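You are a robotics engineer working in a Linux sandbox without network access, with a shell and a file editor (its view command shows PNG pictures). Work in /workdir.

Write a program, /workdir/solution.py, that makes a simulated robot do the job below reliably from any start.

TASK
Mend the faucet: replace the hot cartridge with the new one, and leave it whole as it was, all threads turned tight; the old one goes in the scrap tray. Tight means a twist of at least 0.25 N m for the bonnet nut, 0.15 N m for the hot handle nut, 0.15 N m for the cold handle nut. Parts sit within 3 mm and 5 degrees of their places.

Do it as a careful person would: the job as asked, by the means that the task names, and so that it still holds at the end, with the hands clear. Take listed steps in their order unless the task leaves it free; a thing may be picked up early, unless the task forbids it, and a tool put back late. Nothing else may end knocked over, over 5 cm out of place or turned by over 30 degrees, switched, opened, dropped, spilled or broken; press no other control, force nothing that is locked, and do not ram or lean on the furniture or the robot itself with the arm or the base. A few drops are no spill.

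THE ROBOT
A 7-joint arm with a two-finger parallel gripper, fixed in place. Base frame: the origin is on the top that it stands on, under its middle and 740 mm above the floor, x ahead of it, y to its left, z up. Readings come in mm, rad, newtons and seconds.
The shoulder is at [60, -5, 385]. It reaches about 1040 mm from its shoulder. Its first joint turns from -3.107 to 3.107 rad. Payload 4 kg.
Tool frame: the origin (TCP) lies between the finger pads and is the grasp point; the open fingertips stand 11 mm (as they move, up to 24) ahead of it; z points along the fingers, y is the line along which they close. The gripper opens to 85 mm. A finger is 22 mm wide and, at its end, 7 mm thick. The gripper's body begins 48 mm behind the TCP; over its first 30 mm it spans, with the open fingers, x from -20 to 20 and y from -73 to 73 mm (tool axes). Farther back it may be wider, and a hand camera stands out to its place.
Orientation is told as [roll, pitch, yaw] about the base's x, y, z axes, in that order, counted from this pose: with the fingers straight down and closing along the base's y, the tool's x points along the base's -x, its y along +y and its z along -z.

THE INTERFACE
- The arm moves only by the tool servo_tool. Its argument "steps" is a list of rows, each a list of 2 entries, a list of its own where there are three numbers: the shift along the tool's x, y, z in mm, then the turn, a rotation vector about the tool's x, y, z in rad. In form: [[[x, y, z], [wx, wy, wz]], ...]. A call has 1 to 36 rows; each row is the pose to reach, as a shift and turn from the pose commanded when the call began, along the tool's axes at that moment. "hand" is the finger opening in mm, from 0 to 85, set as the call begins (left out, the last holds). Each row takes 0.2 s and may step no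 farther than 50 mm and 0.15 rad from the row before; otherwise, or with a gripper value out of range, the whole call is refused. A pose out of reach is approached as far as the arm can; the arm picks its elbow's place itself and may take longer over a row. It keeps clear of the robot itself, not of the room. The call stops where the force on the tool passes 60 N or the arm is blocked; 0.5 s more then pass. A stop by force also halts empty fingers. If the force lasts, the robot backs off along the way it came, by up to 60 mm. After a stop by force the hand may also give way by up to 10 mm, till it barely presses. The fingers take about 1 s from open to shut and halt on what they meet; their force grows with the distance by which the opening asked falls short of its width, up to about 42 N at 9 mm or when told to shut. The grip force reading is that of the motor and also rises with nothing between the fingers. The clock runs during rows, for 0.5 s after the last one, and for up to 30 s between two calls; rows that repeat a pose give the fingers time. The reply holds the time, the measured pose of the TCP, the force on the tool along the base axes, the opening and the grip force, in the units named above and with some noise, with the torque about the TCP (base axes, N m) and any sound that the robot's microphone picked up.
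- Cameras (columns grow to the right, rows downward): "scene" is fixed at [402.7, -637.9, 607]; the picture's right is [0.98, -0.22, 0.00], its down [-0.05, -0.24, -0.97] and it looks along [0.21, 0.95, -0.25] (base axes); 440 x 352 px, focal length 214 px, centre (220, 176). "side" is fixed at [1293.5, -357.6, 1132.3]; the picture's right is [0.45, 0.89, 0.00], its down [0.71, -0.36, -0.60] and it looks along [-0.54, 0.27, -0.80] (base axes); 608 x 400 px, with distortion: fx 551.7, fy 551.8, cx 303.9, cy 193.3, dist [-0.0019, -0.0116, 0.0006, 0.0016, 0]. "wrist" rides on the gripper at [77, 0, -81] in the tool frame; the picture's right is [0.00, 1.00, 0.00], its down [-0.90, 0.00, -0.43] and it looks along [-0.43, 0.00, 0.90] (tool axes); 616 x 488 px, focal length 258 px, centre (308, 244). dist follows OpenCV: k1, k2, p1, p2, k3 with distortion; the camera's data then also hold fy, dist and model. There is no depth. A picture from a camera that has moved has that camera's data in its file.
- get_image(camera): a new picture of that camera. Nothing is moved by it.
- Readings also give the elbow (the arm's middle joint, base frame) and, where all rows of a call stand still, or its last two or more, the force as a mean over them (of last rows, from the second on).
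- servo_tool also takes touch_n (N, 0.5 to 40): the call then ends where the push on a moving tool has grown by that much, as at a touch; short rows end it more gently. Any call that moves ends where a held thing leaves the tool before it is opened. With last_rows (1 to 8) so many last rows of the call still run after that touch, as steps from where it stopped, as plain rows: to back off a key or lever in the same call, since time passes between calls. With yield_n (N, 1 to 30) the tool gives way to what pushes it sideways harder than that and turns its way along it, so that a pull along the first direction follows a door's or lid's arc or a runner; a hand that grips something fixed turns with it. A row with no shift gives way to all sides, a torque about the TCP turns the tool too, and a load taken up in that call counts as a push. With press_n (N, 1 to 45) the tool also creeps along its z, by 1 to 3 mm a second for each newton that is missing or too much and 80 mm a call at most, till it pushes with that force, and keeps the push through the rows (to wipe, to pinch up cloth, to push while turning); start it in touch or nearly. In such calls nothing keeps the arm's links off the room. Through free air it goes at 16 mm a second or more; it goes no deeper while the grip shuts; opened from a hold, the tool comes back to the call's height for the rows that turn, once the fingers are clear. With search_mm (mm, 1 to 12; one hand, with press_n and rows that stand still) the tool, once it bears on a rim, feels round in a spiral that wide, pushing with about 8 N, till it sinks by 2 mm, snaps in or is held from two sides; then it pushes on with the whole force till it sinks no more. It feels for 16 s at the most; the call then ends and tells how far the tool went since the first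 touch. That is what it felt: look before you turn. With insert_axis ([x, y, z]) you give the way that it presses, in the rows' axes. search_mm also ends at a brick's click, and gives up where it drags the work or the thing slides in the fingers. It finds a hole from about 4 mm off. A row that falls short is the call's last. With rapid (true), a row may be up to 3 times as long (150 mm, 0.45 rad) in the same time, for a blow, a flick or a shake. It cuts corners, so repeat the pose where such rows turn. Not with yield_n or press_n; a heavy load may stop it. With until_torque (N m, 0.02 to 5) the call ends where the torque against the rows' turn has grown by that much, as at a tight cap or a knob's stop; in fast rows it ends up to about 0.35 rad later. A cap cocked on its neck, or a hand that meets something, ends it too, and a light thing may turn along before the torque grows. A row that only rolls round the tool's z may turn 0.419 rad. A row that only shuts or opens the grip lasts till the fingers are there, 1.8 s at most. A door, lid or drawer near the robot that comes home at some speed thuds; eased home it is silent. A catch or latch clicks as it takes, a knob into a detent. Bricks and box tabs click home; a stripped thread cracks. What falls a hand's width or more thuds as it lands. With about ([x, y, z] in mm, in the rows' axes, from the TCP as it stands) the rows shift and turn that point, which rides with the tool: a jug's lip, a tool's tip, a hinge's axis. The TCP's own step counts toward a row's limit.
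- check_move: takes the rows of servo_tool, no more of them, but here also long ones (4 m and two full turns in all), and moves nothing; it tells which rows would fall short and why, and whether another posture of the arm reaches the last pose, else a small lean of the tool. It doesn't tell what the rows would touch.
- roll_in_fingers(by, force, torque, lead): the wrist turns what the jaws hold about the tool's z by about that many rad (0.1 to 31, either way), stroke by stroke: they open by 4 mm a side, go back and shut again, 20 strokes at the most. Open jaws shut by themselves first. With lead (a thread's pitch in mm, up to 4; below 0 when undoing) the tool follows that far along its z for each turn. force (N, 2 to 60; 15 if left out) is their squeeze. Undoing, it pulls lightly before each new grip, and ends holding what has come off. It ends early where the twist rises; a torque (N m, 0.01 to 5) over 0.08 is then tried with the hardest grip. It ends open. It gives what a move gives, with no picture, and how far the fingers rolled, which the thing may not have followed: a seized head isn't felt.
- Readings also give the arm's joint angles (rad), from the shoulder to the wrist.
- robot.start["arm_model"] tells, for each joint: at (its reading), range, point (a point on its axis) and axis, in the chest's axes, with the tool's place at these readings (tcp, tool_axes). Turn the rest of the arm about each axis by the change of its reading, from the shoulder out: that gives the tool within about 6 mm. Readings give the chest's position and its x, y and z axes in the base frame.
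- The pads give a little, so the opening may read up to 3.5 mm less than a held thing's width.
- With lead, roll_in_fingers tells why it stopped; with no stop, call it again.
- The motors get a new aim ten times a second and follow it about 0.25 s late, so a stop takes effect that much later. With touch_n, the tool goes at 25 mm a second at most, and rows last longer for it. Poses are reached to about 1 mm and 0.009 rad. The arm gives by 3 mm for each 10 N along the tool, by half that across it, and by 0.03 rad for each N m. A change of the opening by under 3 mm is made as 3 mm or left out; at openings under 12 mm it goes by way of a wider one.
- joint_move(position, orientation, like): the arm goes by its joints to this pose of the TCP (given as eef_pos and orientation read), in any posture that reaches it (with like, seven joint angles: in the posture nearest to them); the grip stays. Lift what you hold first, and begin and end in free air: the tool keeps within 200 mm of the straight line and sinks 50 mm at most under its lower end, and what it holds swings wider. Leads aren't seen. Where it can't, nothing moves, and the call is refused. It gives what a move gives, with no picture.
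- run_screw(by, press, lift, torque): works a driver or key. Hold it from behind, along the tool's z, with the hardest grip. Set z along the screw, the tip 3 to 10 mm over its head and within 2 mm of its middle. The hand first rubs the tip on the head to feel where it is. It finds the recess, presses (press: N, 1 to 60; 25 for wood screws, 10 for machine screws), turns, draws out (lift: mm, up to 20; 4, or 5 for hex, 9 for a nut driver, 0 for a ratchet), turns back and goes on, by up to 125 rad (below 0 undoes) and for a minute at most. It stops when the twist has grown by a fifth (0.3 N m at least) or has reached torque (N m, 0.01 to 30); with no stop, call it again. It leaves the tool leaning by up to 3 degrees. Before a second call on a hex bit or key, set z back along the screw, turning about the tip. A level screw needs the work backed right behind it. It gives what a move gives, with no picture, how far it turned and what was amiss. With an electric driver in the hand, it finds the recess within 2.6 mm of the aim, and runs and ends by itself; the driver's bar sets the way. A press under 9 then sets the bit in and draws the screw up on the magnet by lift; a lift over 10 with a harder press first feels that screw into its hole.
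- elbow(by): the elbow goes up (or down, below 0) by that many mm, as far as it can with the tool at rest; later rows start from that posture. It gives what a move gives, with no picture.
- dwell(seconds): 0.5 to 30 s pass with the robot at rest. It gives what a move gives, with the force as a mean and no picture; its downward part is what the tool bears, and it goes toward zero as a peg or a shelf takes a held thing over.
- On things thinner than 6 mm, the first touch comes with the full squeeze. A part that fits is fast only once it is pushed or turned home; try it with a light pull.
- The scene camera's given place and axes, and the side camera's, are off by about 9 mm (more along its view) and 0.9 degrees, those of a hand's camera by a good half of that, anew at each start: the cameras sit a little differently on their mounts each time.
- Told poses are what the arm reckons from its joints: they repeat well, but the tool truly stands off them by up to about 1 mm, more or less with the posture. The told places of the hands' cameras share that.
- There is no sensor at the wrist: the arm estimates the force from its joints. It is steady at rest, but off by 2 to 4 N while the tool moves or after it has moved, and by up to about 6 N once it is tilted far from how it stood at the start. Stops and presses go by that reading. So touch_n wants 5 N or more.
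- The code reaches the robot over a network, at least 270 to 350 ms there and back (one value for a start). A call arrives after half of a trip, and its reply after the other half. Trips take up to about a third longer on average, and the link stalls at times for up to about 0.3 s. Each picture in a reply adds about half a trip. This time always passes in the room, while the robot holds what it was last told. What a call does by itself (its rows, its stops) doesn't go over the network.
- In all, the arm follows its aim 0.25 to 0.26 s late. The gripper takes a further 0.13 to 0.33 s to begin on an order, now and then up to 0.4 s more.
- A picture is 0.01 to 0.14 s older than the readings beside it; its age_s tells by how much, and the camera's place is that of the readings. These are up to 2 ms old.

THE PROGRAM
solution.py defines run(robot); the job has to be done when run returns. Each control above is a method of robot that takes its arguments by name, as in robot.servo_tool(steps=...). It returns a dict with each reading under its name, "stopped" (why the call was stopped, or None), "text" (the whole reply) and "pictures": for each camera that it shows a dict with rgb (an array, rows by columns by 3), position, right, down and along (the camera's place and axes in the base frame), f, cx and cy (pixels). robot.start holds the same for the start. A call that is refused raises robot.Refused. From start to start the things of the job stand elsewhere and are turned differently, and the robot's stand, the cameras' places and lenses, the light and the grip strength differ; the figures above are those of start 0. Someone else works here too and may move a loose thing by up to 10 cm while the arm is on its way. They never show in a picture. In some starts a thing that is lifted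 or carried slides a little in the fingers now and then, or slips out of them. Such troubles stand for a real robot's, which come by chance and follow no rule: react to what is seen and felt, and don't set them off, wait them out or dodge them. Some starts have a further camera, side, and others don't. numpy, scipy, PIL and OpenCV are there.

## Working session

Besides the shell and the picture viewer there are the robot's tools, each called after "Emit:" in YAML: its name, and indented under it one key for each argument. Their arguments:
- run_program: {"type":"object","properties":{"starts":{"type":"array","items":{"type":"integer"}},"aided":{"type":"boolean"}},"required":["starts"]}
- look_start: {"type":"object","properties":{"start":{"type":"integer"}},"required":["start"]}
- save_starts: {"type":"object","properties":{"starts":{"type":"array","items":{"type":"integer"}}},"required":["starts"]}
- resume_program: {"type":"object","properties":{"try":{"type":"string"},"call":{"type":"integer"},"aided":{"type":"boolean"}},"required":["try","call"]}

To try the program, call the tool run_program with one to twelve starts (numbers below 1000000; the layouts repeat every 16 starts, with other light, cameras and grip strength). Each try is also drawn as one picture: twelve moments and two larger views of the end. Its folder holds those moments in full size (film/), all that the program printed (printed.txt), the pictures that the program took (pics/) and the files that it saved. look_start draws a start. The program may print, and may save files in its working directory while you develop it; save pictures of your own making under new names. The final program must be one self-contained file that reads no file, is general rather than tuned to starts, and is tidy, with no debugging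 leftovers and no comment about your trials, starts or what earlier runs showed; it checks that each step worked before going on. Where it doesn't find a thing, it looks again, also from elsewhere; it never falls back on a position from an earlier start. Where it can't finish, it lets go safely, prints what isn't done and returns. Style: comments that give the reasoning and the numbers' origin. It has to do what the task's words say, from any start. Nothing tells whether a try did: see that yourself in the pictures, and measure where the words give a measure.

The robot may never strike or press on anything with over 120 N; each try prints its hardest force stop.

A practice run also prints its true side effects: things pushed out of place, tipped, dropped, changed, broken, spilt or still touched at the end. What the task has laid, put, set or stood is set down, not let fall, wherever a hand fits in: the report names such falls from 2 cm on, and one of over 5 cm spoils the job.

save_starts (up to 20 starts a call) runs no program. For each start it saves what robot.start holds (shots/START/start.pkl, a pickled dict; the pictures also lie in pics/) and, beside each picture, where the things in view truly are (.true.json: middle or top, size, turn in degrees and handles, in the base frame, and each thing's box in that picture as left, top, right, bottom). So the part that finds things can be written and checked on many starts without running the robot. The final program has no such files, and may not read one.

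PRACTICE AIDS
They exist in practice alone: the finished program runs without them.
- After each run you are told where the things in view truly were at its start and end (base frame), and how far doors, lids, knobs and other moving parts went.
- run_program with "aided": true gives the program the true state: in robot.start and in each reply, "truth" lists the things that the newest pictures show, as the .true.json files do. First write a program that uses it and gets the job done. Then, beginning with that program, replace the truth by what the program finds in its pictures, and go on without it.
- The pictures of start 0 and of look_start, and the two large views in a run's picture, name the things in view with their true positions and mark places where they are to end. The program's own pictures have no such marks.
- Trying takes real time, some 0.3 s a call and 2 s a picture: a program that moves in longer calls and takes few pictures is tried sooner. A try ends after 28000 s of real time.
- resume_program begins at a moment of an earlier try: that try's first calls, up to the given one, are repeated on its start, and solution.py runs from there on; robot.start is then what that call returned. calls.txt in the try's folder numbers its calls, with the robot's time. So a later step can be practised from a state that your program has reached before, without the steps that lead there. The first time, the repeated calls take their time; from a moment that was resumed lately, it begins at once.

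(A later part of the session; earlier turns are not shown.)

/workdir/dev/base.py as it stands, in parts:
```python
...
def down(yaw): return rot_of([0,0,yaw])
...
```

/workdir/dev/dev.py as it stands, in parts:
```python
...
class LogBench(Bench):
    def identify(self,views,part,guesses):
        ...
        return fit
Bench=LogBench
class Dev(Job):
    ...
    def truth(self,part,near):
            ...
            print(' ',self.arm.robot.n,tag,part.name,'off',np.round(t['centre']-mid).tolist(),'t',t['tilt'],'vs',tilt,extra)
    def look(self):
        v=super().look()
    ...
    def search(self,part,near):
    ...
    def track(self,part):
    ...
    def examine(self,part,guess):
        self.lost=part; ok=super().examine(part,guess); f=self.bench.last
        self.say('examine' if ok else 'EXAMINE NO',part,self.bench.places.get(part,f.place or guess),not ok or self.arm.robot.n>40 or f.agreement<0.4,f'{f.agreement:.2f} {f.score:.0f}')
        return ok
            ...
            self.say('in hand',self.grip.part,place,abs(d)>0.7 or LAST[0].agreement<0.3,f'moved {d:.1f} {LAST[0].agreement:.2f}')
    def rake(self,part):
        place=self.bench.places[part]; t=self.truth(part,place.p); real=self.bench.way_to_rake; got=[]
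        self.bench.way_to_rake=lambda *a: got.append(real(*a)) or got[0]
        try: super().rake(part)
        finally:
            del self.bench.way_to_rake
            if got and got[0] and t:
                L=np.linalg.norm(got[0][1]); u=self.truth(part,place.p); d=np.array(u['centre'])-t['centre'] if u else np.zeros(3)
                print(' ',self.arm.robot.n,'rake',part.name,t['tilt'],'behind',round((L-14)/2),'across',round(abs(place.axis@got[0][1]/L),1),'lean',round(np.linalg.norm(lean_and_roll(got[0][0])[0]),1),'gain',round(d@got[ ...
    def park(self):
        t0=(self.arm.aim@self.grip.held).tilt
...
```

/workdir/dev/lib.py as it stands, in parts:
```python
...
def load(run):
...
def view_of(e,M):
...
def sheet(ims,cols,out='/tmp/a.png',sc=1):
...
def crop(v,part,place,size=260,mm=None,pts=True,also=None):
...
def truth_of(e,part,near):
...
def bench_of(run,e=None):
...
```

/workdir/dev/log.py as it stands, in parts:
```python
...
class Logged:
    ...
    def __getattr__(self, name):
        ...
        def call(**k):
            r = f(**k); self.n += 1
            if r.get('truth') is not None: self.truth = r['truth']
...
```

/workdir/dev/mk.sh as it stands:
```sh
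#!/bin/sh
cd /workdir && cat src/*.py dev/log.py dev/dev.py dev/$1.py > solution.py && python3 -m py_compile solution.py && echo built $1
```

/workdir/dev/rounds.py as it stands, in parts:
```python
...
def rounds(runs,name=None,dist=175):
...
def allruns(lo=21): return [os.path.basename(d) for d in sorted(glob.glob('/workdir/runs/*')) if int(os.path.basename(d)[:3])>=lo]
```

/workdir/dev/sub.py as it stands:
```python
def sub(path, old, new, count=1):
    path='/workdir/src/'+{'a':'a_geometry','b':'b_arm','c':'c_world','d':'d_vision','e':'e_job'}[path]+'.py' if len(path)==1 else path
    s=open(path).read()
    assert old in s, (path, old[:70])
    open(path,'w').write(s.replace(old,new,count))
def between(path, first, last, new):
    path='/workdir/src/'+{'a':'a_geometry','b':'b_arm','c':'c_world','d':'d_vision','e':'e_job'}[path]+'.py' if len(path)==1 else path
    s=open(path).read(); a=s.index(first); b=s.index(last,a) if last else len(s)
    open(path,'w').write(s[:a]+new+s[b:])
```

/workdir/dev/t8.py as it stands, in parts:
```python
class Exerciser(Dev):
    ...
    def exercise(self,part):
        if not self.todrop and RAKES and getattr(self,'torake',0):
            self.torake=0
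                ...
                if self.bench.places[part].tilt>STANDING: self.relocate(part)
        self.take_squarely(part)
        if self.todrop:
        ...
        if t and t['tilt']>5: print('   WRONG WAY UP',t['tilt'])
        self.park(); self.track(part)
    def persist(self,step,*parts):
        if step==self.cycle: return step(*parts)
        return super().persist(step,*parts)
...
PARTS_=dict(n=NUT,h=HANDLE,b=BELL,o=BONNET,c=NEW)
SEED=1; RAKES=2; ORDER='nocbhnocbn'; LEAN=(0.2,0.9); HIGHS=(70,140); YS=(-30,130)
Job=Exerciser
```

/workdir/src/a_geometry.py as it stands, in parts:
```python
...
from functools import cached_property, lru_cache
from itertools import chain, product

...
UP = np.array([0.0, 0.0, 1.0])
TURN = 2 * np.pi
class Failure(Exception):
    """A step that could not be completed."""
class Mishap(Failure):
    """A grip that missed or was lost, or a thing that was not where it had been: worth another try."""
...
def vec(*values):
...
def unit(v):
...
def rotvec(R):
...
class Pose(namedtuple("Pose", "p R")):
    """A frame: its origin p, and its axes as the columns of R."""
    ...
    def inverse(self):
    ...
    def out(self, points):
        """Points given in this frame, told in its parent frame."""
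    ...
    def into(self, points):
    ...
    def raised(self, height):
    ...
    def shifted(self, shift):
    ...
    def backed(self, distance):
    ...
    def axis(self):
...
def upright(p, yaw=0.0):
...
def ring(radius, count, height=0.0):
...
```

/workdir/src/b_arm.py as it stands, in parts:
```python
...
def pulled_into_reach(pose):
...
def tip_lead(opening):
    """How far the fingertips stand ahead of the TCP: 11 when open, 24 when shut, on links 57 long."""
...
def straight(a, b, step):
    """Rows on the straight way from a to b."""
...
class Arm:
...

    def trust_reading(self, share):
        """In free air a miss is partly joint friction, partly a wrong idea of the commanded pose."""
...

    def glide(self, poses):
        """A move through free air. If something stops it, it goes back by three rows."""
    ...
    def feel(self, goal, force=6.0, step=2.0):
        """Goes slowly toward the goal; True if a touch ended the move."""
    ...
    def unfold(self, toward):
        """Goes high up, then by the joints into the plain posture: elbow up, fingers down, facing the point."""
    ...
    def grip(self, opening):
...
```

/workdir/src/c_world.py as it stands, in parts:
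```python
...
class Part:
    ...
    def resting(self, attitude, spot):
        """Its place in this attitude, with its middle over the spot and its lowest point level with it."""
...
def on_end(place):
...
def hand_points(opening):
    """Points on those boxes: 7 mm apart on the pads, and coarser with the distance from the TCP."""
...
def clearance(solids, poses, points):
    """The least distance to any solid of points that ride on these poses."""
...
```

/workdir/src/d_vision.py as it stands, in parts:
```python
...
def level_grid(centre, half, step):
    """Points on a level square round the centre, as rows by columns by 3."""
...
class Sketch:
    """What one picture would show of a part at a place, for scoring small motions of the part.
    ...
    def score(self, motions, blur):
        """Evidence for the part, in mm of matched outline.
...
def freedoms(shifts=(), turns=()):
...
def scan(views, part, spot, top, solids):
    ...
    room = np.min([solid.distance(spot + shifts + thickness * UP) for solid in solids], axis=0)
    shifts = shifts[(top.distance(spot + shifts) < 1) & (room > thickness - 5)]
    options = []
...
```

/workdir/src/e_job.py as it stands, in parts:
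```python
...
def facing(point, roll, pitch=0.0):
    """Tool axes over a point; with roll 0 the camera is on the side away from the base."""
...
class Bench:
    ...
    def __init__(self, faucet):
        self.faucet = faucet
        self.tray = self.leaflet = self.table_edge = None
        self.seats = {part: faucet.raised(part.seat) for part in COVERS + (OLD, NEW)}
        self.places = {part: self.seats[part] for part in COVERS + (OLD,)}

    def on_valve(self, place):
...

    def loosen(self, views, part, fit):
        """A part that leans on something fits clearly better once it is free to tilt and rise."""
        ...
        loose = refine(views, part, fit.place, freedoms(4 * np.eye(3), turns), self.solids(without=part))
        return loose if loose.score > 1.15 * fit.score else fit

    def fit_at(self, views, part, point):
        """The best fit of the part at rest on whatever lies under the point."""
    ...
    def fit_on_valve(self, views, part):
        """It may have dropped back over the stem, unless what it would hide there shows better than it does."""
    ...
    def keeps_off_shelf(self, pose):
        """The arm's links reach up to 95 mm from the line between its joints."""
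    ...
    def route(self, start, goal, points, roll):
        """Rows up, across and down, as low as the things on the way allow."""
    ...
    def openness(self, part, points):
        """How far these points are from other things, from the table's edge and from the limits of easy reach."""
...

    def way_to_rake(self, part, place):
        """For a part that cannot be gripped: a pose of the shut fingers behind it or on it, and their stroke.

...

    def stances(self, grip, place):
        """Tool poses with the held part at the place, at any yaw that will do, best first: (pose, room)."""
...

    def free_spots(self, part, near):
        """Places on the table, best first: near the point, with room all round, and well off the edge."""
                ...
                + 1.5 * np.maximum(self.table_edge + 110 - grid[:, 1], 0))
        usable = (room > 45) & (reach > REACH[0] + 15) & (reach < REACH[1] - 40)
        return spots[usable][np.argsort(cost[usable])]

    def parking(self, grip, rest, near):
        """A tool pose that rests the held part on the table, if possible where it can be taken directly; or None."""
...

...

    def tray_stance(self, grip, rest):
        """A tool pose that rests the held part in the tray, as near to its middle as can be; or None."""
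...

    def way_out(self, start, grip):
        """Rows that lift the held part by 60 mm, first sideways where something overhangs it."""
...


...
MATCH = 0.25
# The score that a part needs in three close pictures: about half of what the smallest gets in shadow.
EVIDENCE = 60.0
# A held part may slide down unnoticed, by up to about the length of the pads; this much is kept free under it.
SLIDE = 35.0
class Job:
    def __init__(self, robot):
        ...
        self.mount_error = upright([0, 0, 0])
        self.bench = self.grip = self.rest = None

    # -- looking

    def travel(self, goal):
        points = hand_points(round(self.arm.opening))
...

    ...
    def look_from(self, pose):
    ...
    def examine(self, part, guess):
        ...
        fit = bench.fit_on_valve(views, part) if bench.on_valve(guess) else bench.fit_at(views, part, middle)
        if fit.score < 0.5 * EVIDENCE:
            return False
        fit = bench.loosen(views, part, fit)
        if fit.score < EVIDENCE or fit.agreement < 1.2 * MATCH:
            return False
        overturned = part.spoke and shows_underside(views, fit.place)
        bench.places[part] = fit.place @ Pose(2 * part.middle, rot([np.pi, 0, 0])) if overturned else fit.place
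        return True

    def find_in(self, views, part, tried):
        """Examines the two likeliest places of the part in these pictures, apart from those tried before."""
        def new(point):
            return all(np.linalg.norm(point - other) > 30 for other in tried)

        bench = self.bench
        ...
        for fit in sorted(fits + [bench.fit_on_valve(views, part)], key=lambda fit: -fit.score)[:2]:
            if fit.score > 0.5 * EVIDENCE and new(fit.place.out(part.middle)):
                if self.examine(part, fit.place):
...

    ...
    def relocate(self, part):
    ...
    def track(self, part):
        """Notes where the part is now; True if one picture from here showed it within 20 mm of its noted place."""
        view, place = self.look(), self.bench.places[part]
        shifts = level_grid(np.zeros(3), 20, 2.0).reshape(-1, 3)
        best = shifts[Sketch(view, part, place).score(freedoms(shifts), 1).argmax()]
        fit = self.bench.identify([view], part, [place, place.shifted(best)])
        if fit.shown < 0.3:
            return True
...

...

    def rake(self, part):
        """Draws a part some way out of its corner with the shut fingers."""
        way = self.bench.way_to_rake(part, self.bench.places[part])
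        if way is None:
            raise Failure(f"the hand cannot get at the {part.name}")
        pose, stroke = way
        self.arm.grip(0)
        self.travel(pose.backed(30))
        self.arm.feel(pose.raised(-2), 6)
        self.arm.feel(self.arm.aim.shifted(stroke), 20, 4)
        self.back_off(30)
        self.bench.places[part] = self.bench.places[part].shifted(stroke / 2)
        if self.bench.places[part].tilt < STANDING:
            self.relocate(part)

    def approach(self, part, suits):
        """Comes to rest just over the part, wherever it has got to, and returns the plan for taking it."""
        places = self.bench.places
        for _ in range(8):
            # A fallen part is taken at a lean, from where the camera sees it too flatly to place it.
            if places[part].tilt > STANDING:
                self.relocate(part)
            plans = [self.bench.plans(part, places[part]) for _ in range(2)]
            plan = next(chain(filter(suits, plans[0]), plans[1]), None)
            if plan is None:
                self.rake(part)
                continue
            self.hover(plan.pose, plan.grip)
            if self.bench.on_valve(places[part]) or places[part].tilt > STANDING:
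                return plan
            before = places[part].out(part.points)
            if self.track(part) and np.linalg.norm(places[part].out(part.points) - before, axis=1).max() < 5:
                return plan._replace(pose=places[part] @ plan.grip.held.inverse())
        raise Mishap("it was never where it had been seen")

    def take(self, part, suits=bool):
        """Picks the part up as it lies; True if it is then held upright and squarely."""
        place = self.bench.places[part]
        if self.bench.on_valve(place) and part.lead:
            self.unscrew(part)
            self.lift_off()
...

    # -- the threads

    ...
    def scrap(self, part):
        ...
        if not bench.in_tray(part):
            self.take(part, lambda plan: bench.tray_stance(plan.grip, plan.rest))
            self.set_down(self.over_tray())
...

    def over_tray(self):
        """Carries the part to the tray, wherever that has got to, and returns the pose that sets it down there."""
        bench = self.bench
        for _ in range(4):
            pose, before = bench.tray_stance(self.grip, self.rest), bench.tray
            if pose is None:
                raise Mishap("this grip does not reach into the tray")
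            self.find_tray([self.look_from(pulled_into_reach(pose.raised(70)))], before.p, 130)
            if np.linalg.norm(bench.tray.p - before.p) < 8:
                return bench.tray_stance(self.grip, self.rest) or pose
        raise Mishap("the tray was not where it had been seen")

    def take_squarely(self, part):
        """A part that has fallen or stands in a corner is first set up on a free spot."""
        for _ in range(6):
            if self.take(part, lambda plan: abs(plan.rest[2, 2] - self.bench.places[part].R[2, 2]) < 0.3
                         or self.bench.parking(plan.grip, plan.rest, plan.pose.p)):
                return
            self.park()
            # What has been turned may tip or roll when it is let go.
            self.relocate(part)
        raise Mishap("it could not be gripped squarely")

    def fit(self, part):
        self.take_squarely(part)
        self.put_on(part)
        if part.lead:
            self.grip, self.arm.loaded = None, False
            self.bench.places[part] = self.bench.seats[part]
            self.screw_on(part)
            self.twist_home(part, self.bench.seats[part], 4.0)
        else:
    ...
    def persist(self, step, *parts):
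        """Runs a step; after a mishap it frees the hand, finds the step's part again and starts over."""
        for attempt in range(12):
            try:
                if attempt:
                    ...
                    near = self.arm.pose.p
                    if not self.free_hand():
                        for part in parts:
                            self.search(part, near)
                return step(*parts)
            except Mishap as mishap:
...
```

```bash
cd /workdir && python3 - <<'E'
exec(open('dev/sub.py').read())
sub('b','''    def trust_reading(self''','''    def can_follow(self, poses):
        """Asks the arm, as the way that its wrist folds in a steep lean depends on how it got there."""
        steps = [self.aim.inverse() @ poses[index] for index in np.unique(np.linspace(0, len(poses) - 1, 36).astype(int))]
        with suppress(self.robot.Refused):
            return "fall short" not in self.robot.check_move(steps=[[step.p.tolist(), rotvec(step.R).tolist()] for step in steps])["text"]
        return False

    def trust_reading(self''')
between('e','    def way_to_rake(','    def stances(','''    def ways_to_rake(self, part, place):
        """For a part that cannot be gripped: poses of the shut fingers, their stroke, and how far the part goes.

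        From behind they push it. From on top they can only roll it, half as far as they go themselves.
        """
        solids, body, waist = self.solids(without=part), place.out(part.points), place.out(part.waist * UP)
        options = [((waist - (((waist - body) @ way).max() + 14) * way) * [1, 1, 0] + (body[:, 2].min() + 4) * UP,
                    (gain + 4) * way, gain * way) for way in ring(1, 12) for gain in (20, 40)]
        for side, behind in product(() if on_end(place) else (1, -1), part.radius * vec(0.9, 0.5, 0)):
            way = side * unit(np.cross(place.axis, UP))
            options.append((waist - behind * way + 0.8 * part.radius * UP, (2 * behind + 14) * way, (behind + 7) * way))
        gains = self.openness(part, waist + np.array([gain for *_, gain in options])) - self.openness(part, waist[None])
        touching = min(clearance(solids, [place], part.points), 0) - 1
        for tips, stroke, gain in (options[index] for index in np.argsort(-gains) if gains[index] > 3):
            if clearance(solids, straight(place, place.shifted(gain), 5), part.points) < touching:
                continue
            for lean, roll in product((0, 0.35, 0.7), vec(0, 1, -1, 2, -2, 3, -3, 4, -4) * TURN / 12):
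                R = facing(tips, roll, lean)
                pose = Pose(tips + R @ [PAD_HALF * bool(lean), 0, -tip_lead(0)], R)
                rows = [pose.raised(90), pose.raised(40), pose, pose.shifted(stroke), pose.shifted(stroke).backed(30)]
                if (all(map(in_reach, rows[1:])) and self.keeps_off_shelf(rows[0])
                        and clearance(solids, rows, hand_points(0)) > TIGHT):
                    yield pose, stroke, gain
                    break

''')
between('e','    def parking(self','    def tray_stance','''    def parkings(self, grip, rest, near):
        """Tool poses that rest the held part on the table; first those from where it can be taken directly."""
        def handy(place):
            if grip.part.spoke and not on_end(place):
                place = upright(place.p * [1, 1, 0])
            kinds = [(0,)] if place.tilt < STANDING else TURNING
            return any(plan and plan.room >= 8 for plan in (self.plan(grip.part, place, *kind) for kind in kinds))

        second_best = []
        for spot in self.free_spots(grip.part, near):
            poses = [pose for pose, room in self.stances(grip, grip.part.resting(rest, spot)) if room >= 10]
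            # Unless it ends upright, the way that it points decides whether it can be turned further.
            for pose in poses[:1] if rest[2, 2] > 0.9 else poses:
                if handy(pose @ grip.held):
                    yield pose
                else:
                    second_best.append(pose)
        yield from second_best

''')
between('e','    def tray_stance(','    def way_out','''    def tray_stances(self, grip, rest):
        """Tool poses that rest the held part in the tray, from its middle outward."""
        spots = np.array(list(product((0, -20, 20, -40, 40), (0, -13, 13, -26, 26), [TRAY_FLOOR])))
        for spot in spots[np.argsort(np.linalg.norm(spots, axis=1))]:
            pose, room = self.stances(grip, grip.part.resting(rest, self.tray.out(spot)))[0]
            if room >= 8 and clearance(self.solids(without=grip.part), [pose], grip.body) >= 8:
                yield pose

''')
sub('e','''        self.tray = self.leaflet = self.table_edge = None
''','''        self.tray = self.leaflet = self.table_edge = None
        self.bad_spots = []
''')
sub('e','''        usable = (room > 45)''','''        for bad in self.bad_spots:
            cost += 400 * (np.linalg.norm((spots - bad)[:, :2], axis=1) < 40)
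        usable = (room > 45)''')
sub('e','''    def loosen(self''','''    def refit(self, views, part):
        """The best fit within 20 mm of the part's noted place."""
        place, shifts = self.places[part], level_grid(np.zeros(3), 20, 2.0).reshape(-1, 3)
        best = shifts[sum(Sketch(view, part, place).score(freedoms(shifts), 1) for view in views).argmax()]
        return self.identify(views, part, [place, place.shifted(best)])

    def neighbours(self, part):
        """The loose parts within a hand's half width of this one, nearest first."""
        middle = self.places[part].out(part.middle)
        gaps = {other: np.linalg.norm(place.out(other.middle) - middle) - other.radius - part.radius
                for other, place in self.places.items() if other is not part and not self.on_valve(place)}
        return sorted((other for other in gaps if gaps[other] < 55), key=gaps.get)

    def loosen(self''')
between('e','''        view, place = self.look(), self.bench.places[part]
        shifts''','''        if fit.shown < 0.3:''','''        place, fit = self.bench.places[part], self.bench.refit([self.look()], part)
''')
sub('e','''if overturned else fit.place
        return True
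''','''if overturned else fit.place
        # It may have pushed others aside.
        for other in bench.neighbours(part):
            fit = bench.refit(views, other)
            if fit.agreement > 1.4 * MATCH and fit.shown > 0.5:
                bench.places[other] = fit.place
        return True
''')
sub('d','(room > thickness - 5)]','(room > 2)]')
between('e','    def travel(self','    def look(self','''    def route(self, goal):
        points = hand_points(round(self.arm.opening))
        if self.grip:
            points = np.vstack([points, self.grip.body, self.grip.body - (SLIDE - 10) * self.arm.aim.R[2]])
        return self.bench.route(self.arm.aim, goal, points, self.arm.roll)

    def travel(self, goal):
        for _ in range(2):
            if self.arm.contorted:
                self.arm.unfold(self.bench.faucet.out([VALVE_SPACING / 2, 0, 0]))
            self.arm.glide(self.route(goal))
            # Only with the fingers down does the work need the whole of the wrist's roll.
            if not self.arm.contorted or goal.axis[2] > -0.95:
                break

    def manages(self, pose, grip=None):
        """Whether the arm could go to the pose and back out. With the fingers down, its model is enough to tell."""
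        if pose.axis[2] < -0.98:
            return True
        with suppress(Mishap):
            stops = [pulled_into_reach(pose.raised(SLIDE + 5)), pose.raised(-4), pulled_into_reach(pose.backed(grip.way_in if grip else 30))]
            return self.arm.can_follow(self.route(stops[0]) + straight(*stops[:2], 15) + straight(*stops[1:], 15))
        return False

''')
between('e','    def rake(self','    def take(self','''    def rake(self, part):
        """Draws a part some way out of its corner with the shut fingers."""
        place = self.bench.places[part]
        for pose, stroke, gain in self.bench.ways_to_rake(part, place):
            if self.manages(pose):
                self.arm.grip(0)
                self.travel(pose.raised(40))
                self.arm.feel(pose.raised(-1), 8)
                self.arm.feel(self.arm.aim.shifted(stroke), 20, 4)
                self.bench.places[part] = place.shifted(gain)
                return self.back_off(30)
        raise Failure(f"the hand cannot get at the {part.name}")

    def make_room(self, part):
        """Moves the nearest neighbour that can be gripped, or else the part itself."""
        for other in self.bench.neighbours(part):
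            if other is not OLD and any(self.bench.plans(other, self.bench.places[other])):
                self.take(other)
                return self.park()
        self.rake(part)

    def approach(self, part, suits):
        """Comes to rest just over the part, wherever it has got to, and returns the plan for taking it."""
        places, plan = self.bench.places, True
        for _ in range(10):
            self.part = part
            # A fallen part is taken at a lean, from where the camera sees it too flatly to place it.
            if places[part].tilt > STANDING or not plan:
                self.relocate(part)
            plans = [(plan for plan in self.bench.plans(part, places[part]) if self.manages(plan.pose, plan.grip)) for _ in range(2)]
            plan = next(chain(filter(suits, plans[0]), plans[1]), None)
            if plan is None:
                self.make_room(part)
                continue
            self.hover(plan.pose, plan.grip)
            if self.bench.on_valve(places[part]) or places[part].tilt > STANDING:
                return plan
            before = places[part].out(part.points)
            if self.track(part) and np.linalg.norm(places[part].out(part.points) - before, axis=1).max() < 5:
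                return plan._replace(pose=places[part] @ plan.grip.held.inverse())
        raise Mishap("it was never where it had been seen")

''')
between('e','    def park(self','    # -- the threads','''    def first_manageable(self, poses, grip):
        return next((pose for pose in islice(poses, 60) if self.manages(pose, grip)), None)

    def park(self):
        """Sets the held part down on the table, turned as planned or else as it is, and notes its place."""
        part = self.grip.part
        for rest in (self.rest, (self.arm.aim @ self.grip.held).R):
            pose = self.first_manageable(self.bench.parkings(self.grip, rest, self.arm.aim.p), self.grip)
            if pose:
                self.set_down(pose)
                # What was set down at a lean may tip or roll, and the camera sees it too flatly from there.
                return self.track(part) if pose.axis[2] < -0.98 else self.relocate(part)
        raise Failure(f"there is no room on the table for the {part.name}")

''')
sub('a','from itertools import chain, product','from itertools import chain, islice, product')
sub('e','''            self.park()
            self.track(part)
''','''            self.park()
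''')
sub('e','''self.take(part, lambda plan: bench.tray_stance(plan.grip, plan.rest))''','''self.take(part, lambda plan: self.first_manageable(bench.tray_stances(plan.grip, plan.rest), plan.grip))''')
between('e','    def over_tray(','    def fit(self','''    def over_tray(self):
        """Carries the part to the tray, wherever that has got to, and returns the pose that sets it down there."""
        bench, before = self.bench, None
        for _ in range(5):
            pose = self.first_manageable(bench.tray_stances(self.grip, self.rest), self.grip)
            if pose is None:
                raise Mishap("this grip does not reach into the tray")
            if before and np.linalg.norm(bench.tray.p - before.p) < 8:
                return pose
            before = bench.tray
            self.find_tray([self.look_from(pulled_into_reach(pose.raised(70)))], before.p, 130)
        raise Mishap("the tray was not where it had been seen")

    def take_squarely(self, part):
        """A part that has fallen or stands in a corner is first set up on a free spot."""
        def turns(rest):
            return abs(rest[2, 2] - place.R[2, 2]) > 0.5

        def suits(plan):
            return not turns(plan.rest) or self.first_manageable(self.bench.parkings(plan.grip, plan.rest, plan.pose.p), plan.grip)

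        for _ in range(8):
            place = self.bench.places[part]
            if self.take(part, suits):
                return
            if not turns(self.rest):
                self.bench.bad_spots.append(self.arm.aim.p)
            self.park()
        raise Failure(f"the {part.name} could not be set upright")

''')
sub('e','''        self.bench = self.grip = self.rest = None
''','''        # The part that is being dealt with, the grip on it, and the attitude in which to set it down.
        self.bench = self.part = self.grip = self.rest = None
''')
sub('e','''        for attempt in range(12):
            try:''','''        self.part = parts[0] if parts else None
        for attempt in range(12):
            try:''')
sub('e','''                    if not self.free_hand():
                        for part in parts:
                            self.search(part, near)
''','''                    if not self.free_hand() and self.part:
                        self.search(self.part, near)
''')
sub('e','''        if fit.score < 0.5 * EVIDENCE:
            return False
        fit = bench.loosen(views, part, fit)
        if fit.score < EVIDENCE or''','''        if fit.score < HINT:
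            return False
        fit = bench.loosen(views, part, fit)
        if fit.score < EVIDENCE * min(part.size, 28) or''')
sub('e','if fit.score > 0.5 * EVIDENCE and','if fit.score > HINT and')
sub('e','''# The score that a part needs in three close pictures: about half of what the smallest gets in shadow.
EVIDENCE = 60.0
''','''# The score that earns a close look, and the score there for each mm of a part's size: half of that in shadow.
HINT, EVIDENCE = 30.0, 5.0
''')
s=open('dev/dev.py').read()
a=s.index('    def rake('); b=s.index('    def park(')
s=s[:a]+'''    def rake(self,part):
        place=self.bench.places[part]; t=self.truth(part,place.p); super().rake(part)
        if t:
            g=self.bench.places[part].p-place.p; u=self.truth(part,place.p); d=np.array(u['centre'])-t['centre'] if u else np.zeros(3)
            print(' ',self.arm.robot.n,'rake',part.name,t['tilt'],'want',round(np.linalg.norm(g)),'gain',round(d@unit(g)),'of',round(np.linalg.norm(d)))
    def make_room(self,part):
        print(' ',self.arm.robot.n,'make room',part.name,np.round(self.bench.faucet.into(self.bench.places[part].out(part.middle))).tolist()); super().make_room(part)
'''+s[b:]
s=s.replace("not ok or self.arm.robot.n>40 or f.agreement<0.4,","not ok or f.agreement<0.33,")
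s=s.replace("        self.lost=part; ok=super().examine(part,guess); f=self.bench.last\n","        self.lost=part; self.bench.loose=None; ok=super().examine(part,guess); f=self.bench.loose or self.bench.last\n")
s=s.replace("Bench=LogBench","    def loosen(self,*a):\n        self.loose=super().loosen(*a); return self.loose\nBench=LogBench")
open('dev/dev.py','w').write(s)
s=open('dev/t8.py').read()
a=s.index("        if not self.todrop and RAKES"); b=s.index("        self.take_squarely(part)")
s=s[:a]+s[b:]
s=s.replace("self.park(); self.track(part)","self.park()").replace("SEED=1; RAKES=2;","SEED=1;").replace("'nocbhnocbn'","'hnocbhnocb'")
open('dev/t8.py','w').write(s)
s=open('dev/log.py').read()
print(s.count('self.n += 1'))
E
dev/py <<'E'
exec(open('/workdir/dev/rounds.py').read())
import collections
seen=set()
for run,n,part,b,views,p,t in rounds([x for x in allruns(26) if x not in('029_start2',)]):
    key=(run,part.name,tuple(np.round(p/10)))
    if key in seen or not t: continue
    seen.add(key)
    fit=b.fit_on_valve(views,part) if np.linalg.norm((p-b.faucet.p)[:2])<15 and p[2]>50 else b.fit_at(views,part,p)
    if fit.place is None: continue
    fit=b.loosen(views,part,fit); off=np.linalg.norm(fit.place.out(part.middle)-t['centre']); good=off<4 and (abs(np.degrees(fit.place.tilt)-t['tilt'])<10 or part is HANDLE)
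    acc=fit.score>=EVIDENCE*min(part.size,28) and fit.agreement>=0.3
    if good!=acc or (good and fit.score<1.6*EVIDENCE*min(part.size,28)) or (not good and np.linalg.norm(p-t['centre'])<25): print(run,n,part.name,'good' if good else 'BAD','acc' if acc else 'rej',round(off),round(fit.score),round(fit.agreement,2),round(np.linalg.norm(p-t['centre'])))
print(len(seen))
E
```

```text
1
028_start4 568 handle nut BAD acc 215 102 0.3 218
104
```

```bash
cd /workdir && dev/py <<'E'
exec(open('/workdir/dev/rounds.py').read())
for run,n,part,b,views,p,t in rounds(['028_start4'],'handle nut'):
    if n!=568: continue
    fit=b.loosen(views,part,b.fit_at(views,part,p)); print(fit,b.faucet.into(fit.place.p),{k.name:np.round(b.faucet.into(v.p)) for k,v in b.places.items()})
    sheet([crop(v,part,fit.place,mm=90,size=400,pts=q) for q in (False,True) for v in views],3)
E
```

```text
Fit(place=Pose(p=array([ 703.69884203, -276.34403799,   42.9054964 ]), R=array([[ 0.9487477 ,  0.02489092,  0.31505275],
       [ 0.08285244,  0.94243624, -0.32395897],
       [-0.30498077,  0.33345822,  0.89207194]])), score=np.float64(101.51998425148564), agreement=np.float64(0.30295791431818325), shown=np.float64(0.6406575355332126)) [  6.85004498 -41.13449158  42.9054964 ] {'old cartridge': array([434.,  66.,   4.]), 'new cartridge': array([ 0.,  0., 56.]), 'bonnet nut': array([ 0.,  0., 64.]), 'trim bell': array([ 0.,  0., 55.]), 'cross handle': array([  0.,   0., 114.])}
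```

View /tmp/a.png

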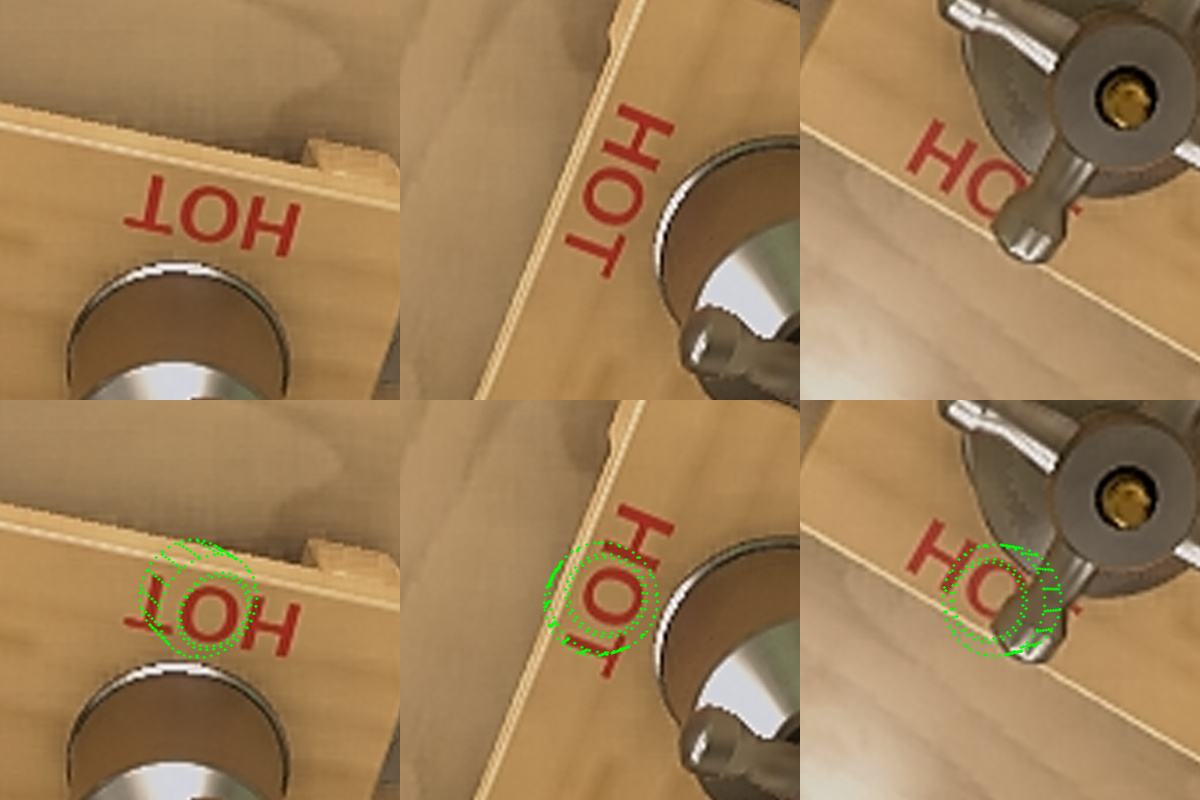

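```bash
cd /workdir && python3 - <<'E'
exec(open('dev/sub.py').read())
sub('e','''        return loose if loose.score > 1.15 * fit.score else fit
''','''        sunk = fit.place.out(part.points)[:, 2].min() - loose.place.out(part.points)[:, 2].min()
        return loose if loose.score > 1.15 * fit.score and sunk < 3 else fit
''')
E
dev/mk.sh t8
```

```text
built t8
```

Emit:
run_program:
  starts: [0,12]
  aided: true

```text
start 0: the program ran to its end; ended at 3304 s after 1318 calls; force stops 0; side effects: none; picture: runs/033_start0/film.png
truly, at the start (base frame, mm): new cartridge middle [747.0, 84.0, 40.0], turned 94.0 degrees; trim bell middle [449.0, 40.0, 83.0], turned 0.0 degrees; cross handle middle [449.0, 40.0, 121.0], turned 0.0 degrees; trim bell middle [651.0, 40.0, 83.0], turned 0.0 degrees; cross handle middle [651.0, 40.0, 121.0], turned 0.0 degrees; hot handle nut middle [449.0, 40.0, 135.0], turned 0.0 degrees; cold handle nut middle [651.0, 40.0, 135.0], turned 0.0 degrees; scrap tray inside top [894.0, 72.0, 4.0], turned 15.0 degrees
truly, at the end (base frame, mm): new cartridge middle [490.0, 178.0, 40.0], turned 150.0 degrees; trim bell middle [664.0, 247.0, 28.0], turned 41.0 degrees; cross handle middle [318.0, 143.0, 7.0], turned 6.0 degrees; trim bell middle [651.0, 40.0, 83.0], turned 0.0 degrees; cross handle middle [651.0, 40.0, 121.0], turned 0.0 degrees; bonnet nut middle [439.0, 256.0, 19.0], turned 140.0 degrees; hot handle nut middle [393.0, 218.0, 7.0], turned 52.0 degrees; cold handle nut middle [651.0, 40.0, 135.0], turned 0.0 degrees; hot cartridge middle [449.0, 40.0, 96.0], turned 0.0 degrees; scrap tray inside top [894.0, 72.0, 4.0], turned 15.0 degrees; leaflet middle [370.0, 376.0, 133.0],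 turned 15.0 degrees; scrap tray middle [894.0, 72.0, 14.0], turned 15.0 degrees
[-2.0, -0.0, 1.0] t 90 vs 90 0.32 144
  805 examine handle nut off [-2.0, -1.0, 1.0] t 90 vs 90 0.33 151
  813 park handle nut 90 -> 0
   cycle 667 handle nut 446 s
  857 examine bonnet nut off [1.0, -1.0, 4.0] t 90 vs 0 0.33 223
  845 TRACK LOST bonnet nut [-46.99, 0.06, 1.0]
  861 track bonnet nut off [1.0, -2.0, 4.0] t 90 vs 0 0.27 shown 1.00
bonnet nut: the fingers closed to 29 mm, not to 38
  879 examine bonnet nut off [4.0, -5.0, 1.0] t 90 vs 90 0.46 249
  885 examine bonnet nut off [4.0, -11.0, 1.0] t 90 vs 90 0.45 231
bonnet nut: the fingers closed to 29 mm, not to 38
  906 examine bonnet nut off [1.0, -1.0, 6.0] t 90 vs 0 0.32 208
  909 track bonnet nut off [0.0, -1.0, 6.0] t 90 vs 0 0.31 shown 1.00
bonnet nut: the fingers closed to 28 mm, not to 38
bonnet nut: the fingers closed to 28 mm, not to 38
bonnet nut: the fingers closed to 28 mm, not to 38
  985 examine bonnet nut off [1.0, -1.0, 4.0] t 90 vs 0 0.31 217
  988 track bonnet nut off [3.0, -1.0, 4.0] t 90 vs 0 0.30 shown 1.00
bonnet nut: the fingers closed to 29 mm, not to 38
  1006 examine bonnet nut off [3.0, 0.0, -0.0] t 90 vs 90 0.37 221
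  1012 EXAMINE NO bonnet nut off [2.0, 0.0, 4.0] t 90 vs 0 0.30 212
  1024 examine bonnet nut off [3.0, 0.0, -0.0] t 90 vs 90 0.35 206
bonnet nut: the fingers closed to 38 mm, not to 29
  1044 examine bonnet nut off [3.0, -0.0, -0.0] t 90 vs 90 0.36 214
  1050 examine bonnet nut off [3.0, -0.0, -0.0] t 90 vs 90 0.36 209
bonnet nut: the fingers closed to 38 mm, not to 29
  1070 examine bonnet nut off [3.0, -0.0, -0.0] t 90 vs 90 0.38 215
  1076 examine bonnet nut off [3.0, -1.0, -0.0] t 90 vs 90 0.37 217
bonnet nut: the fingers closed to 38 mm, not to 29
  1096 examine bonnet nut off [3.0, 0.0, -0.0] t 90 vs 90 0.39 257
  1102 examine bonnet nut off [3.0, 0.0, -0.0] t 90 vs 90 0.37 216
bonnet nut: the fingers closed to 38 mm, not to 29
  1122 examine bonnet nut off [3.0, 0.0, -0.0] t 90 vs 90 0.37 244
bonnet nut: the fingers closed to 28 mm, not to 38
  1148 examine bonnet nut off [3.0, 0.0, -0.0] t 90 vs 90 0.37 243
  1154 examine bonnet nut off [3.0, 1.0, -0.0] t 90 vs 90 0.35 207
bonnet nut: the fingers closed to 38 mm, not to 29
  1159 FAILED bonnet nut twelve attempts went wrong
   cycle 842 bonnet nut 756 s
new cartridge: test drop
  1203 park new cartridge 90 -> 0
   cycle 1161 new cartridge 173 s
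trim bell: test drop
  1268 park trim bell 91 -> 90
  1289 park trim bell 91 -> 0
   cycle 1229 trim bell 241 s
The faucet is mended.
calls 1318 cpu 431

start 12: the program crashed; ended at 2594 s after 1037 calls; force stops 0; side effects: faucet hot cartridge is still touched; picture: runs/033_start12/film.png
truly, at the start (base frame, mm): new cartridge middle [807.0, 15.0, 40.0], turned -129.0 degrees; trim bell middle [449.0, 40.0, 83.0], turned 0.0 degrees; cross handle middle [449.0, 40.0, 121.0], turned 0.0 degrees; trim bell middle [651.0, 40.0, 83.0], turned 0.0 degrees; cross handle middle [651.0, 40.0, 121.0], turned 0.0 degrees; hot handle nut middle [449.0, 40.0, 135.0], turned 0.0 degrees; cold handle nut middle [651.0, 40.0, 135.0], turned 0.0 degrees; scrap tray inside top [872.0, 134.0, 4.0], turned -25.0 degrees
truly, at the end (base frame, mm): new cartridge middle [583.0, 178.0, 137.0], turned -68.0 degrees; trim bell middle [379.0, 142.0, 28.0], turned -15.0 degrees; cross handle middle [676.0, -69.0, 7.0], turned -24.0 degrees; trim bell middle [651.0, 40.0, 83.0], turned 0.0 degrees; cross handle middle [651.0, 40.0, 121.0], turned 0.0 degrees; bonnet nut middle [305.0, 96.0, 15.0], turned -121.0 degrees; hot handle nut middle [468.0, 156.0, 7.0], turned -102.0 degrees; cold handle nut middle [651.0, 40.0, 135.0], turned 0.0 degrees; hot cartridge middle [449.0, 40.0, 96.0], turned 0.0 degrees; scrap tray inside top [872.0, 134.0, 4.0], turned -25.0 degrees; leaflet middle [473.0, 327.0, 133.0], turned 4.0 degrees; scrap tray middle [872.0, 134.0, 14.0], turned -25.0 degrees
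-2.0, 1.0] t 180 vs 169 0.35 98
  866 park handle nut 180 -> 90
  880 examine handle nut off [-1.0, -0.0, 1.0] t 90 vs 90 0.31 119
  886 examine handle nut off [-1.0, -0.0, 1.0] t 90 vs 90 0.30 136
  892 park handle nut 90 -> 90
  914 park handle nut 90 -> 0
   cycle 824 handle nut 328 s
bonnet nut: test drop
   cycle 945 bonnet nut 101 s
new cartridge: test drop
  1032 park new cartridge 90 -> 0
Stopped: row 8 steps farther than a row can; nothing moved. Not done: x, x.
  1034 park new cartridge 90 -> 0
calls 1035 cpu 367
Traceback (most recent call last):
  File "solution.py", line 1999, in run
    try: _run(Logged(robot))
         ~~~~^^^^^^^^^^^^^^^
  File "solution.py", line 1899, in run
    job.stand_clear()
    ~~~~~~~~~~~~~~~^^
  File "solution.py", line 1879, in stand_clear
    self.free_hand()
    ~~~~~~~~~~~~~~^^
  File "solution.py", line 1845, in free_hand
    self.park()
    ~~~~~~~~~^^
  File "solution.py", line 1996, in park
    super().park()
    ~~~~~~~~~~~~^^
  File "solution.py", line 1663, in park
    self.set_down(pose)
    ~~~~~~~~~~~~~^^^^^^
  File "solution.py", line 1648, in set_down
    self.travel(pulled_into_reach(pose.raised(SLIDE + 5)))
    ~~~~~~~~~~~^^^^^^^^^^^^^^^^^^^^^^^^^^^^^^^^^^^^^^^^^^^
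  File "solution.py", line 1376, in travel
    self.arm.glide(self.route(goal))
    ~~~~~~~~~~~~~~^^^^^^^^^^^^^^^^^^
  File "solution.py", line 297, in glide
    if not self.follow(poses[first:first + count]):
           ~~~~~~~~~~~^^^^^^^^^^^^^^^^^^^^^^^^^^^^
  File "solution.py", line 269, in follow
    if not self.servo(rows + rows[-1:] * (not poses), batch[-1], **options):
           ~~~~~~~~~~^^^^^^^^^^^^^^^^^^^^^^^^^^^^^^^^^^^^^^^^^^^^^^^^^^^^^^
  File "solution.py", line 254, in servo
    self.reply = self.robot.servo_tool(steps=[[list(map(float, v)) for v in row] for row in rows], **options)
                 ~~~~~~~~~~~~~~~~~~~~~^^^^^^^^^^^^^^^^^^^^^^^^^^^^^^^^^^^^^^^^^^^^^^^^^^^^^^^^^^^^^^^^^^^^^^^
  File "solution.py", line 1911, in call
    r = f(**k); self.n += 1
Refused: row 5 steps farther than a row can; nothing moved
```

```bash
cd /workdir && sed -n 1,62p runs/033_start0/printed.txt | cut -c1-130; echo =======; grep -v Traceback runs/033_start12/printed.txt | sed -n 1,70p | cut -c1-130
```

```text
cross handle: test drop
  189 EXAMINE NO cross handle off [-9.0, 24.0, 0.0] t 0 vs 0 0.10 -37
   cycle 162 cross handle 125 s
handle nut: test drop
  248 make room handle nut [34.0, 79.0, 12.0]
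  275 park handle nut 90 -> 90
  282 TRACK LOST handle nut [19.88, 0.24, 1.0]
  300 examine handle nut off [-1.0, -0.0, 1.0] t 90 vs 95 0.35 176
  308 park handle nut 95 -> 0
   cycle 215 handle nut 347 s
bonnet nut: test drop
  379 park bonnet nut 180 -> 180
  400 park bonnet nut 180 -> 90
  414 examine bonnet nut off [2.0, -2.0, 6.0] t 90 vs 0 0.30 211
  417 track bonnet nut off [5.0, 1.0, 6.0] t 90 vs 0 0.31 shown 1.00
   WRONG WAY UP 90
  428 track bonnet nut off [4.0, 2.0, 5.0] t 90 vs 0 0.27 shown 1.00
   cycle 339 bonnet nut 222 s
new cartridge: test drop
  462 make room new cartridge [269.0, 81.0, 11.0]
  467 rake new cartridge 90 want 40 gain 40 of 40
  481 park new cartridge 90 -> 90
  507 park new cartridge 90 -> 0
   cycle 428 new cartridge 300 s
trim bell: test drop
  579 park trim bell 91 -> 90
  600 park trim bell 91 -> 0
   cycle 539 trim bell 220 s
cross handle: test drop
   cycle 626 cross handle 96 s
handle nut: test drop
  710 park handle nut 180 -> 90
  742 park handle nut 90 -> 90
handle nut: the arm was stopped in free air: out of reach
handle nut: the arm was stopped in free air: out of reach
handle nut: the arm was stopped in free air: out of reach
handle nut: the arm was stopped in free air: out of reach
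handle nut: the arm was stopped in free air: out of reach
handle nut: the arm was stopped in free air: out of reach
  799 examine handle nut off [-2.0, -0.0, 1.0] t 90 vs 90 0.32 144
  805 examine handle nut off [-2.0, -1.0, 1.0] t 90 vs 90 0.33 151
  813 park handle nut 90 -> 0
   cycle 667 handle nut 446 s
  857 examine bonnet nut off [1.0, -1.0, 4.0] t 90 vs 0 0.33 223
  845 TRACK LOST bonnet nut [-46.99, 0.06, 1.0]
  861 track bonnet nut off [1.0, -2.0, 4.0] t 90 vs 0 0.27 shown 1.00
bonnet nut: the fingers closed to 29 mm, not to 38
  879 examine bonnet nut off [4.0, -5.0, 1.0] t 90 vs 90 0.46 249
  885 examine bonnet nut off [4.0, -11.0, 1.0] t 90 vs 90 0.45 231
bonnet nut: the fingers closed to 29 mm, not to 38
  906 examine bonnet nut off [1.0, -1.0, 6.0] t 90 vs 0 0.32 208
  909 track bonnet nut off [0.0, -1.0, 6.0] t 90 vs 0 0.31 shown 1.00
bonnet nut: the fingers closed to 28 mm, not to 38
bonnet nut: the fingers closed to 28 mm, not to 38
bonnet nut: the fingers closed to 28 mm, not to 38
  985 examine bonnet nut off [1.0, -1.0, 4.0] t 90 vs 0 0.31 217
  988 track bonnet nut off [3.0, -1.0, 4.0] t 90 vs 0 0.30 shown 1.00
bonnet nut: the fingers closed to 29 mm, not to 38
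  1006 examine bonnet nut off [3.0, 0.0, -0.0] t 90 vs 90 0.37 221
  1012 EXAMINE NO bonnet nut off [2.0, 0.0, 4.0] t 90 vs 0 0.30 212
  1024 examine bonnet nut off [3.0, 0.0, -0.0] t 90 vs 90 0.35 206
bonnet nut: the fingers closed to 38 mm, not to 29
=======
cross handle: test drop
  199 park cross handle 180 -> 180
  221 park cross handle 180 -> 76
   cycle 160 cross handle 251 s
handle nut: test drop
  291 park handle nut 180 -> 180
  318 park handle nut 180 -> 90
  343 park handle nut 90 -> 90
  362 park handle nut 90 -> 90
  368 track handle nut off [-5.0, -2.0, 1.0] t 90 vs 90 0.33 shown 1.00
  383 park handle nut 90 -> 0
   cycle 248 handle nut 430 s
bonnet nut: test drop
   cycle 415 bonnet nut 108 s
new cartridge: test drop
  509 make room new cartridge [101.0, 140.0, 11.0]
  536 park new cartridge 90 -> 90
  557 park new cartridge 90 -> 0
   cycle 459 new cartridge 339 s
trim bell: test drop
   cycle 587 trim bell 106 s
cross handle: test drop
  673 park cross handle 180 -> 180
  702 park cross handle 180 -> 76
  718 TRACK LOST cross handle [-21.47, 0.05, 0.84]
cross handle: the fingers closed to 21 mm, not to 31
cross handle: the fingers closed to 21 mm, not to 31
cross handle: the fingers closed to 21 mm, not to 31
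   cycle 629 cross handle 462 s
handle nut: test drop
  852 examine handle nut off [-0.0, -2.0, 1.0] t 180 vs 169 0.35 98
  866 park handle nut 180 -> 90
  880 examine handle nut off [-1.0, -0.0, 1.0] t 90 vs 90 0.31 119
  886 examine handle nut off [-1.0, -0.0, 1.0] t 90 vs 90 0.30 136
  892 park handle nut 90 -> 90
  914 park handle nut 90 -> 0
   cycle 824 handle nut 328 s
bonnet nut: test drop
   cycle 945 bonnet nut 101 s
new cartridge: test drop
  1032 park new cartridge 90 -> 0
Stopped: row 8 steps farther than a row can; nothing moved. Not done: x, x.
  1034 park new cartridge 90 -> 0
calls 1035 cpu 367
  File "<frozen runpy>", line 203, in _run_module_as_main
  File "<frozen runpy>", line 88, in _run_code
  File "solution.py", line 1999, in run
    try: _run(Logged(robot))
         ~~~~^^^^^^^^^^^^^^^
  File "solution.py", line 1899, in run
    job.stand_clear()
    ~~~~~~~~~~~~~~~^^
  File "solution.py", line 1879, in stand_clear
    self.free_hand()
    ~~~~~~~~~~~~~~^^
  File "solution.py", line 1845, in free_hand
    self.park()
    ~~~~~~~~~^^
  File "solution.py", line 1996, in park
    super().park()
    ~~~~~~~~~~~~^^
  File "solution.py", line 1663, in park
    self.set_down(pose)
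    ~~~~~~~~~~~~~^^^^^^
  File "solution.py", line 1648, in set_down
    self.travel(pulled_into_reach(pose.raised(SLIDE + 5)))
    ~~~~~~~~~~~^^^^^^^^^^^^^^^^^^^^^^^^^^^^^^^^^^^^^^^^^^^
  File "solution.py", line 1376, in travel
```

```bash
cd /workdir && dev/py <<'E'
F,M,E=load('033_start0')
ims=[]
for n,part in ((857,BONNET),(1044,BONNET)):
    i=[k for k,e in enumerate(E) if e['n']==n][0]
    for e in E[i-2:i+1]:
        v=view_of(e,M); im=bgr(v); cv2.putText(im,str(e['n']),(10,30),0,1,(0,0,255),2); b=bench_of('033_start0',e)
        ims.append(im)
    t=truth_of(e,part,0); print(n,F.into(t['centre']),t['tilt'],t['yaw'],{k.name:np.round(F.into(v.p)) for k,v in b.places.items()})
sheet(ims,3,sc=0.9)
E
```

```text
857 [1.22929330e-01 2.40180921e+02 1.90000000e+01] 90 83.0 {'old cartridge': array([ 0.,  0., 56.]), 'new cartridge': array([231., 238.,   0.]), 'trim bell': array([140., 147.,   0.]), 'cross handle': array([-131.,  103.,   -0.]), 'handle nut': array([-55., 177.,   0.]), 'bonnet nut': array([ -2., 222.,  19.])}
1044 [ -0.83292982 211.17943278  19.        ] 90 134.0 {'old cartridge': array([ 0.,  0., 56.]), 'new cartridge': array([231., 238.,   0.]), 'trim bell': array([140., 147.,   0.]), 'cross handle': array([-131.,  103.,   -0.]), 'handle nut': array([-54., 177.,   0.]), 'bonnet nut': array([ -2., 211.,   0.])}
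```

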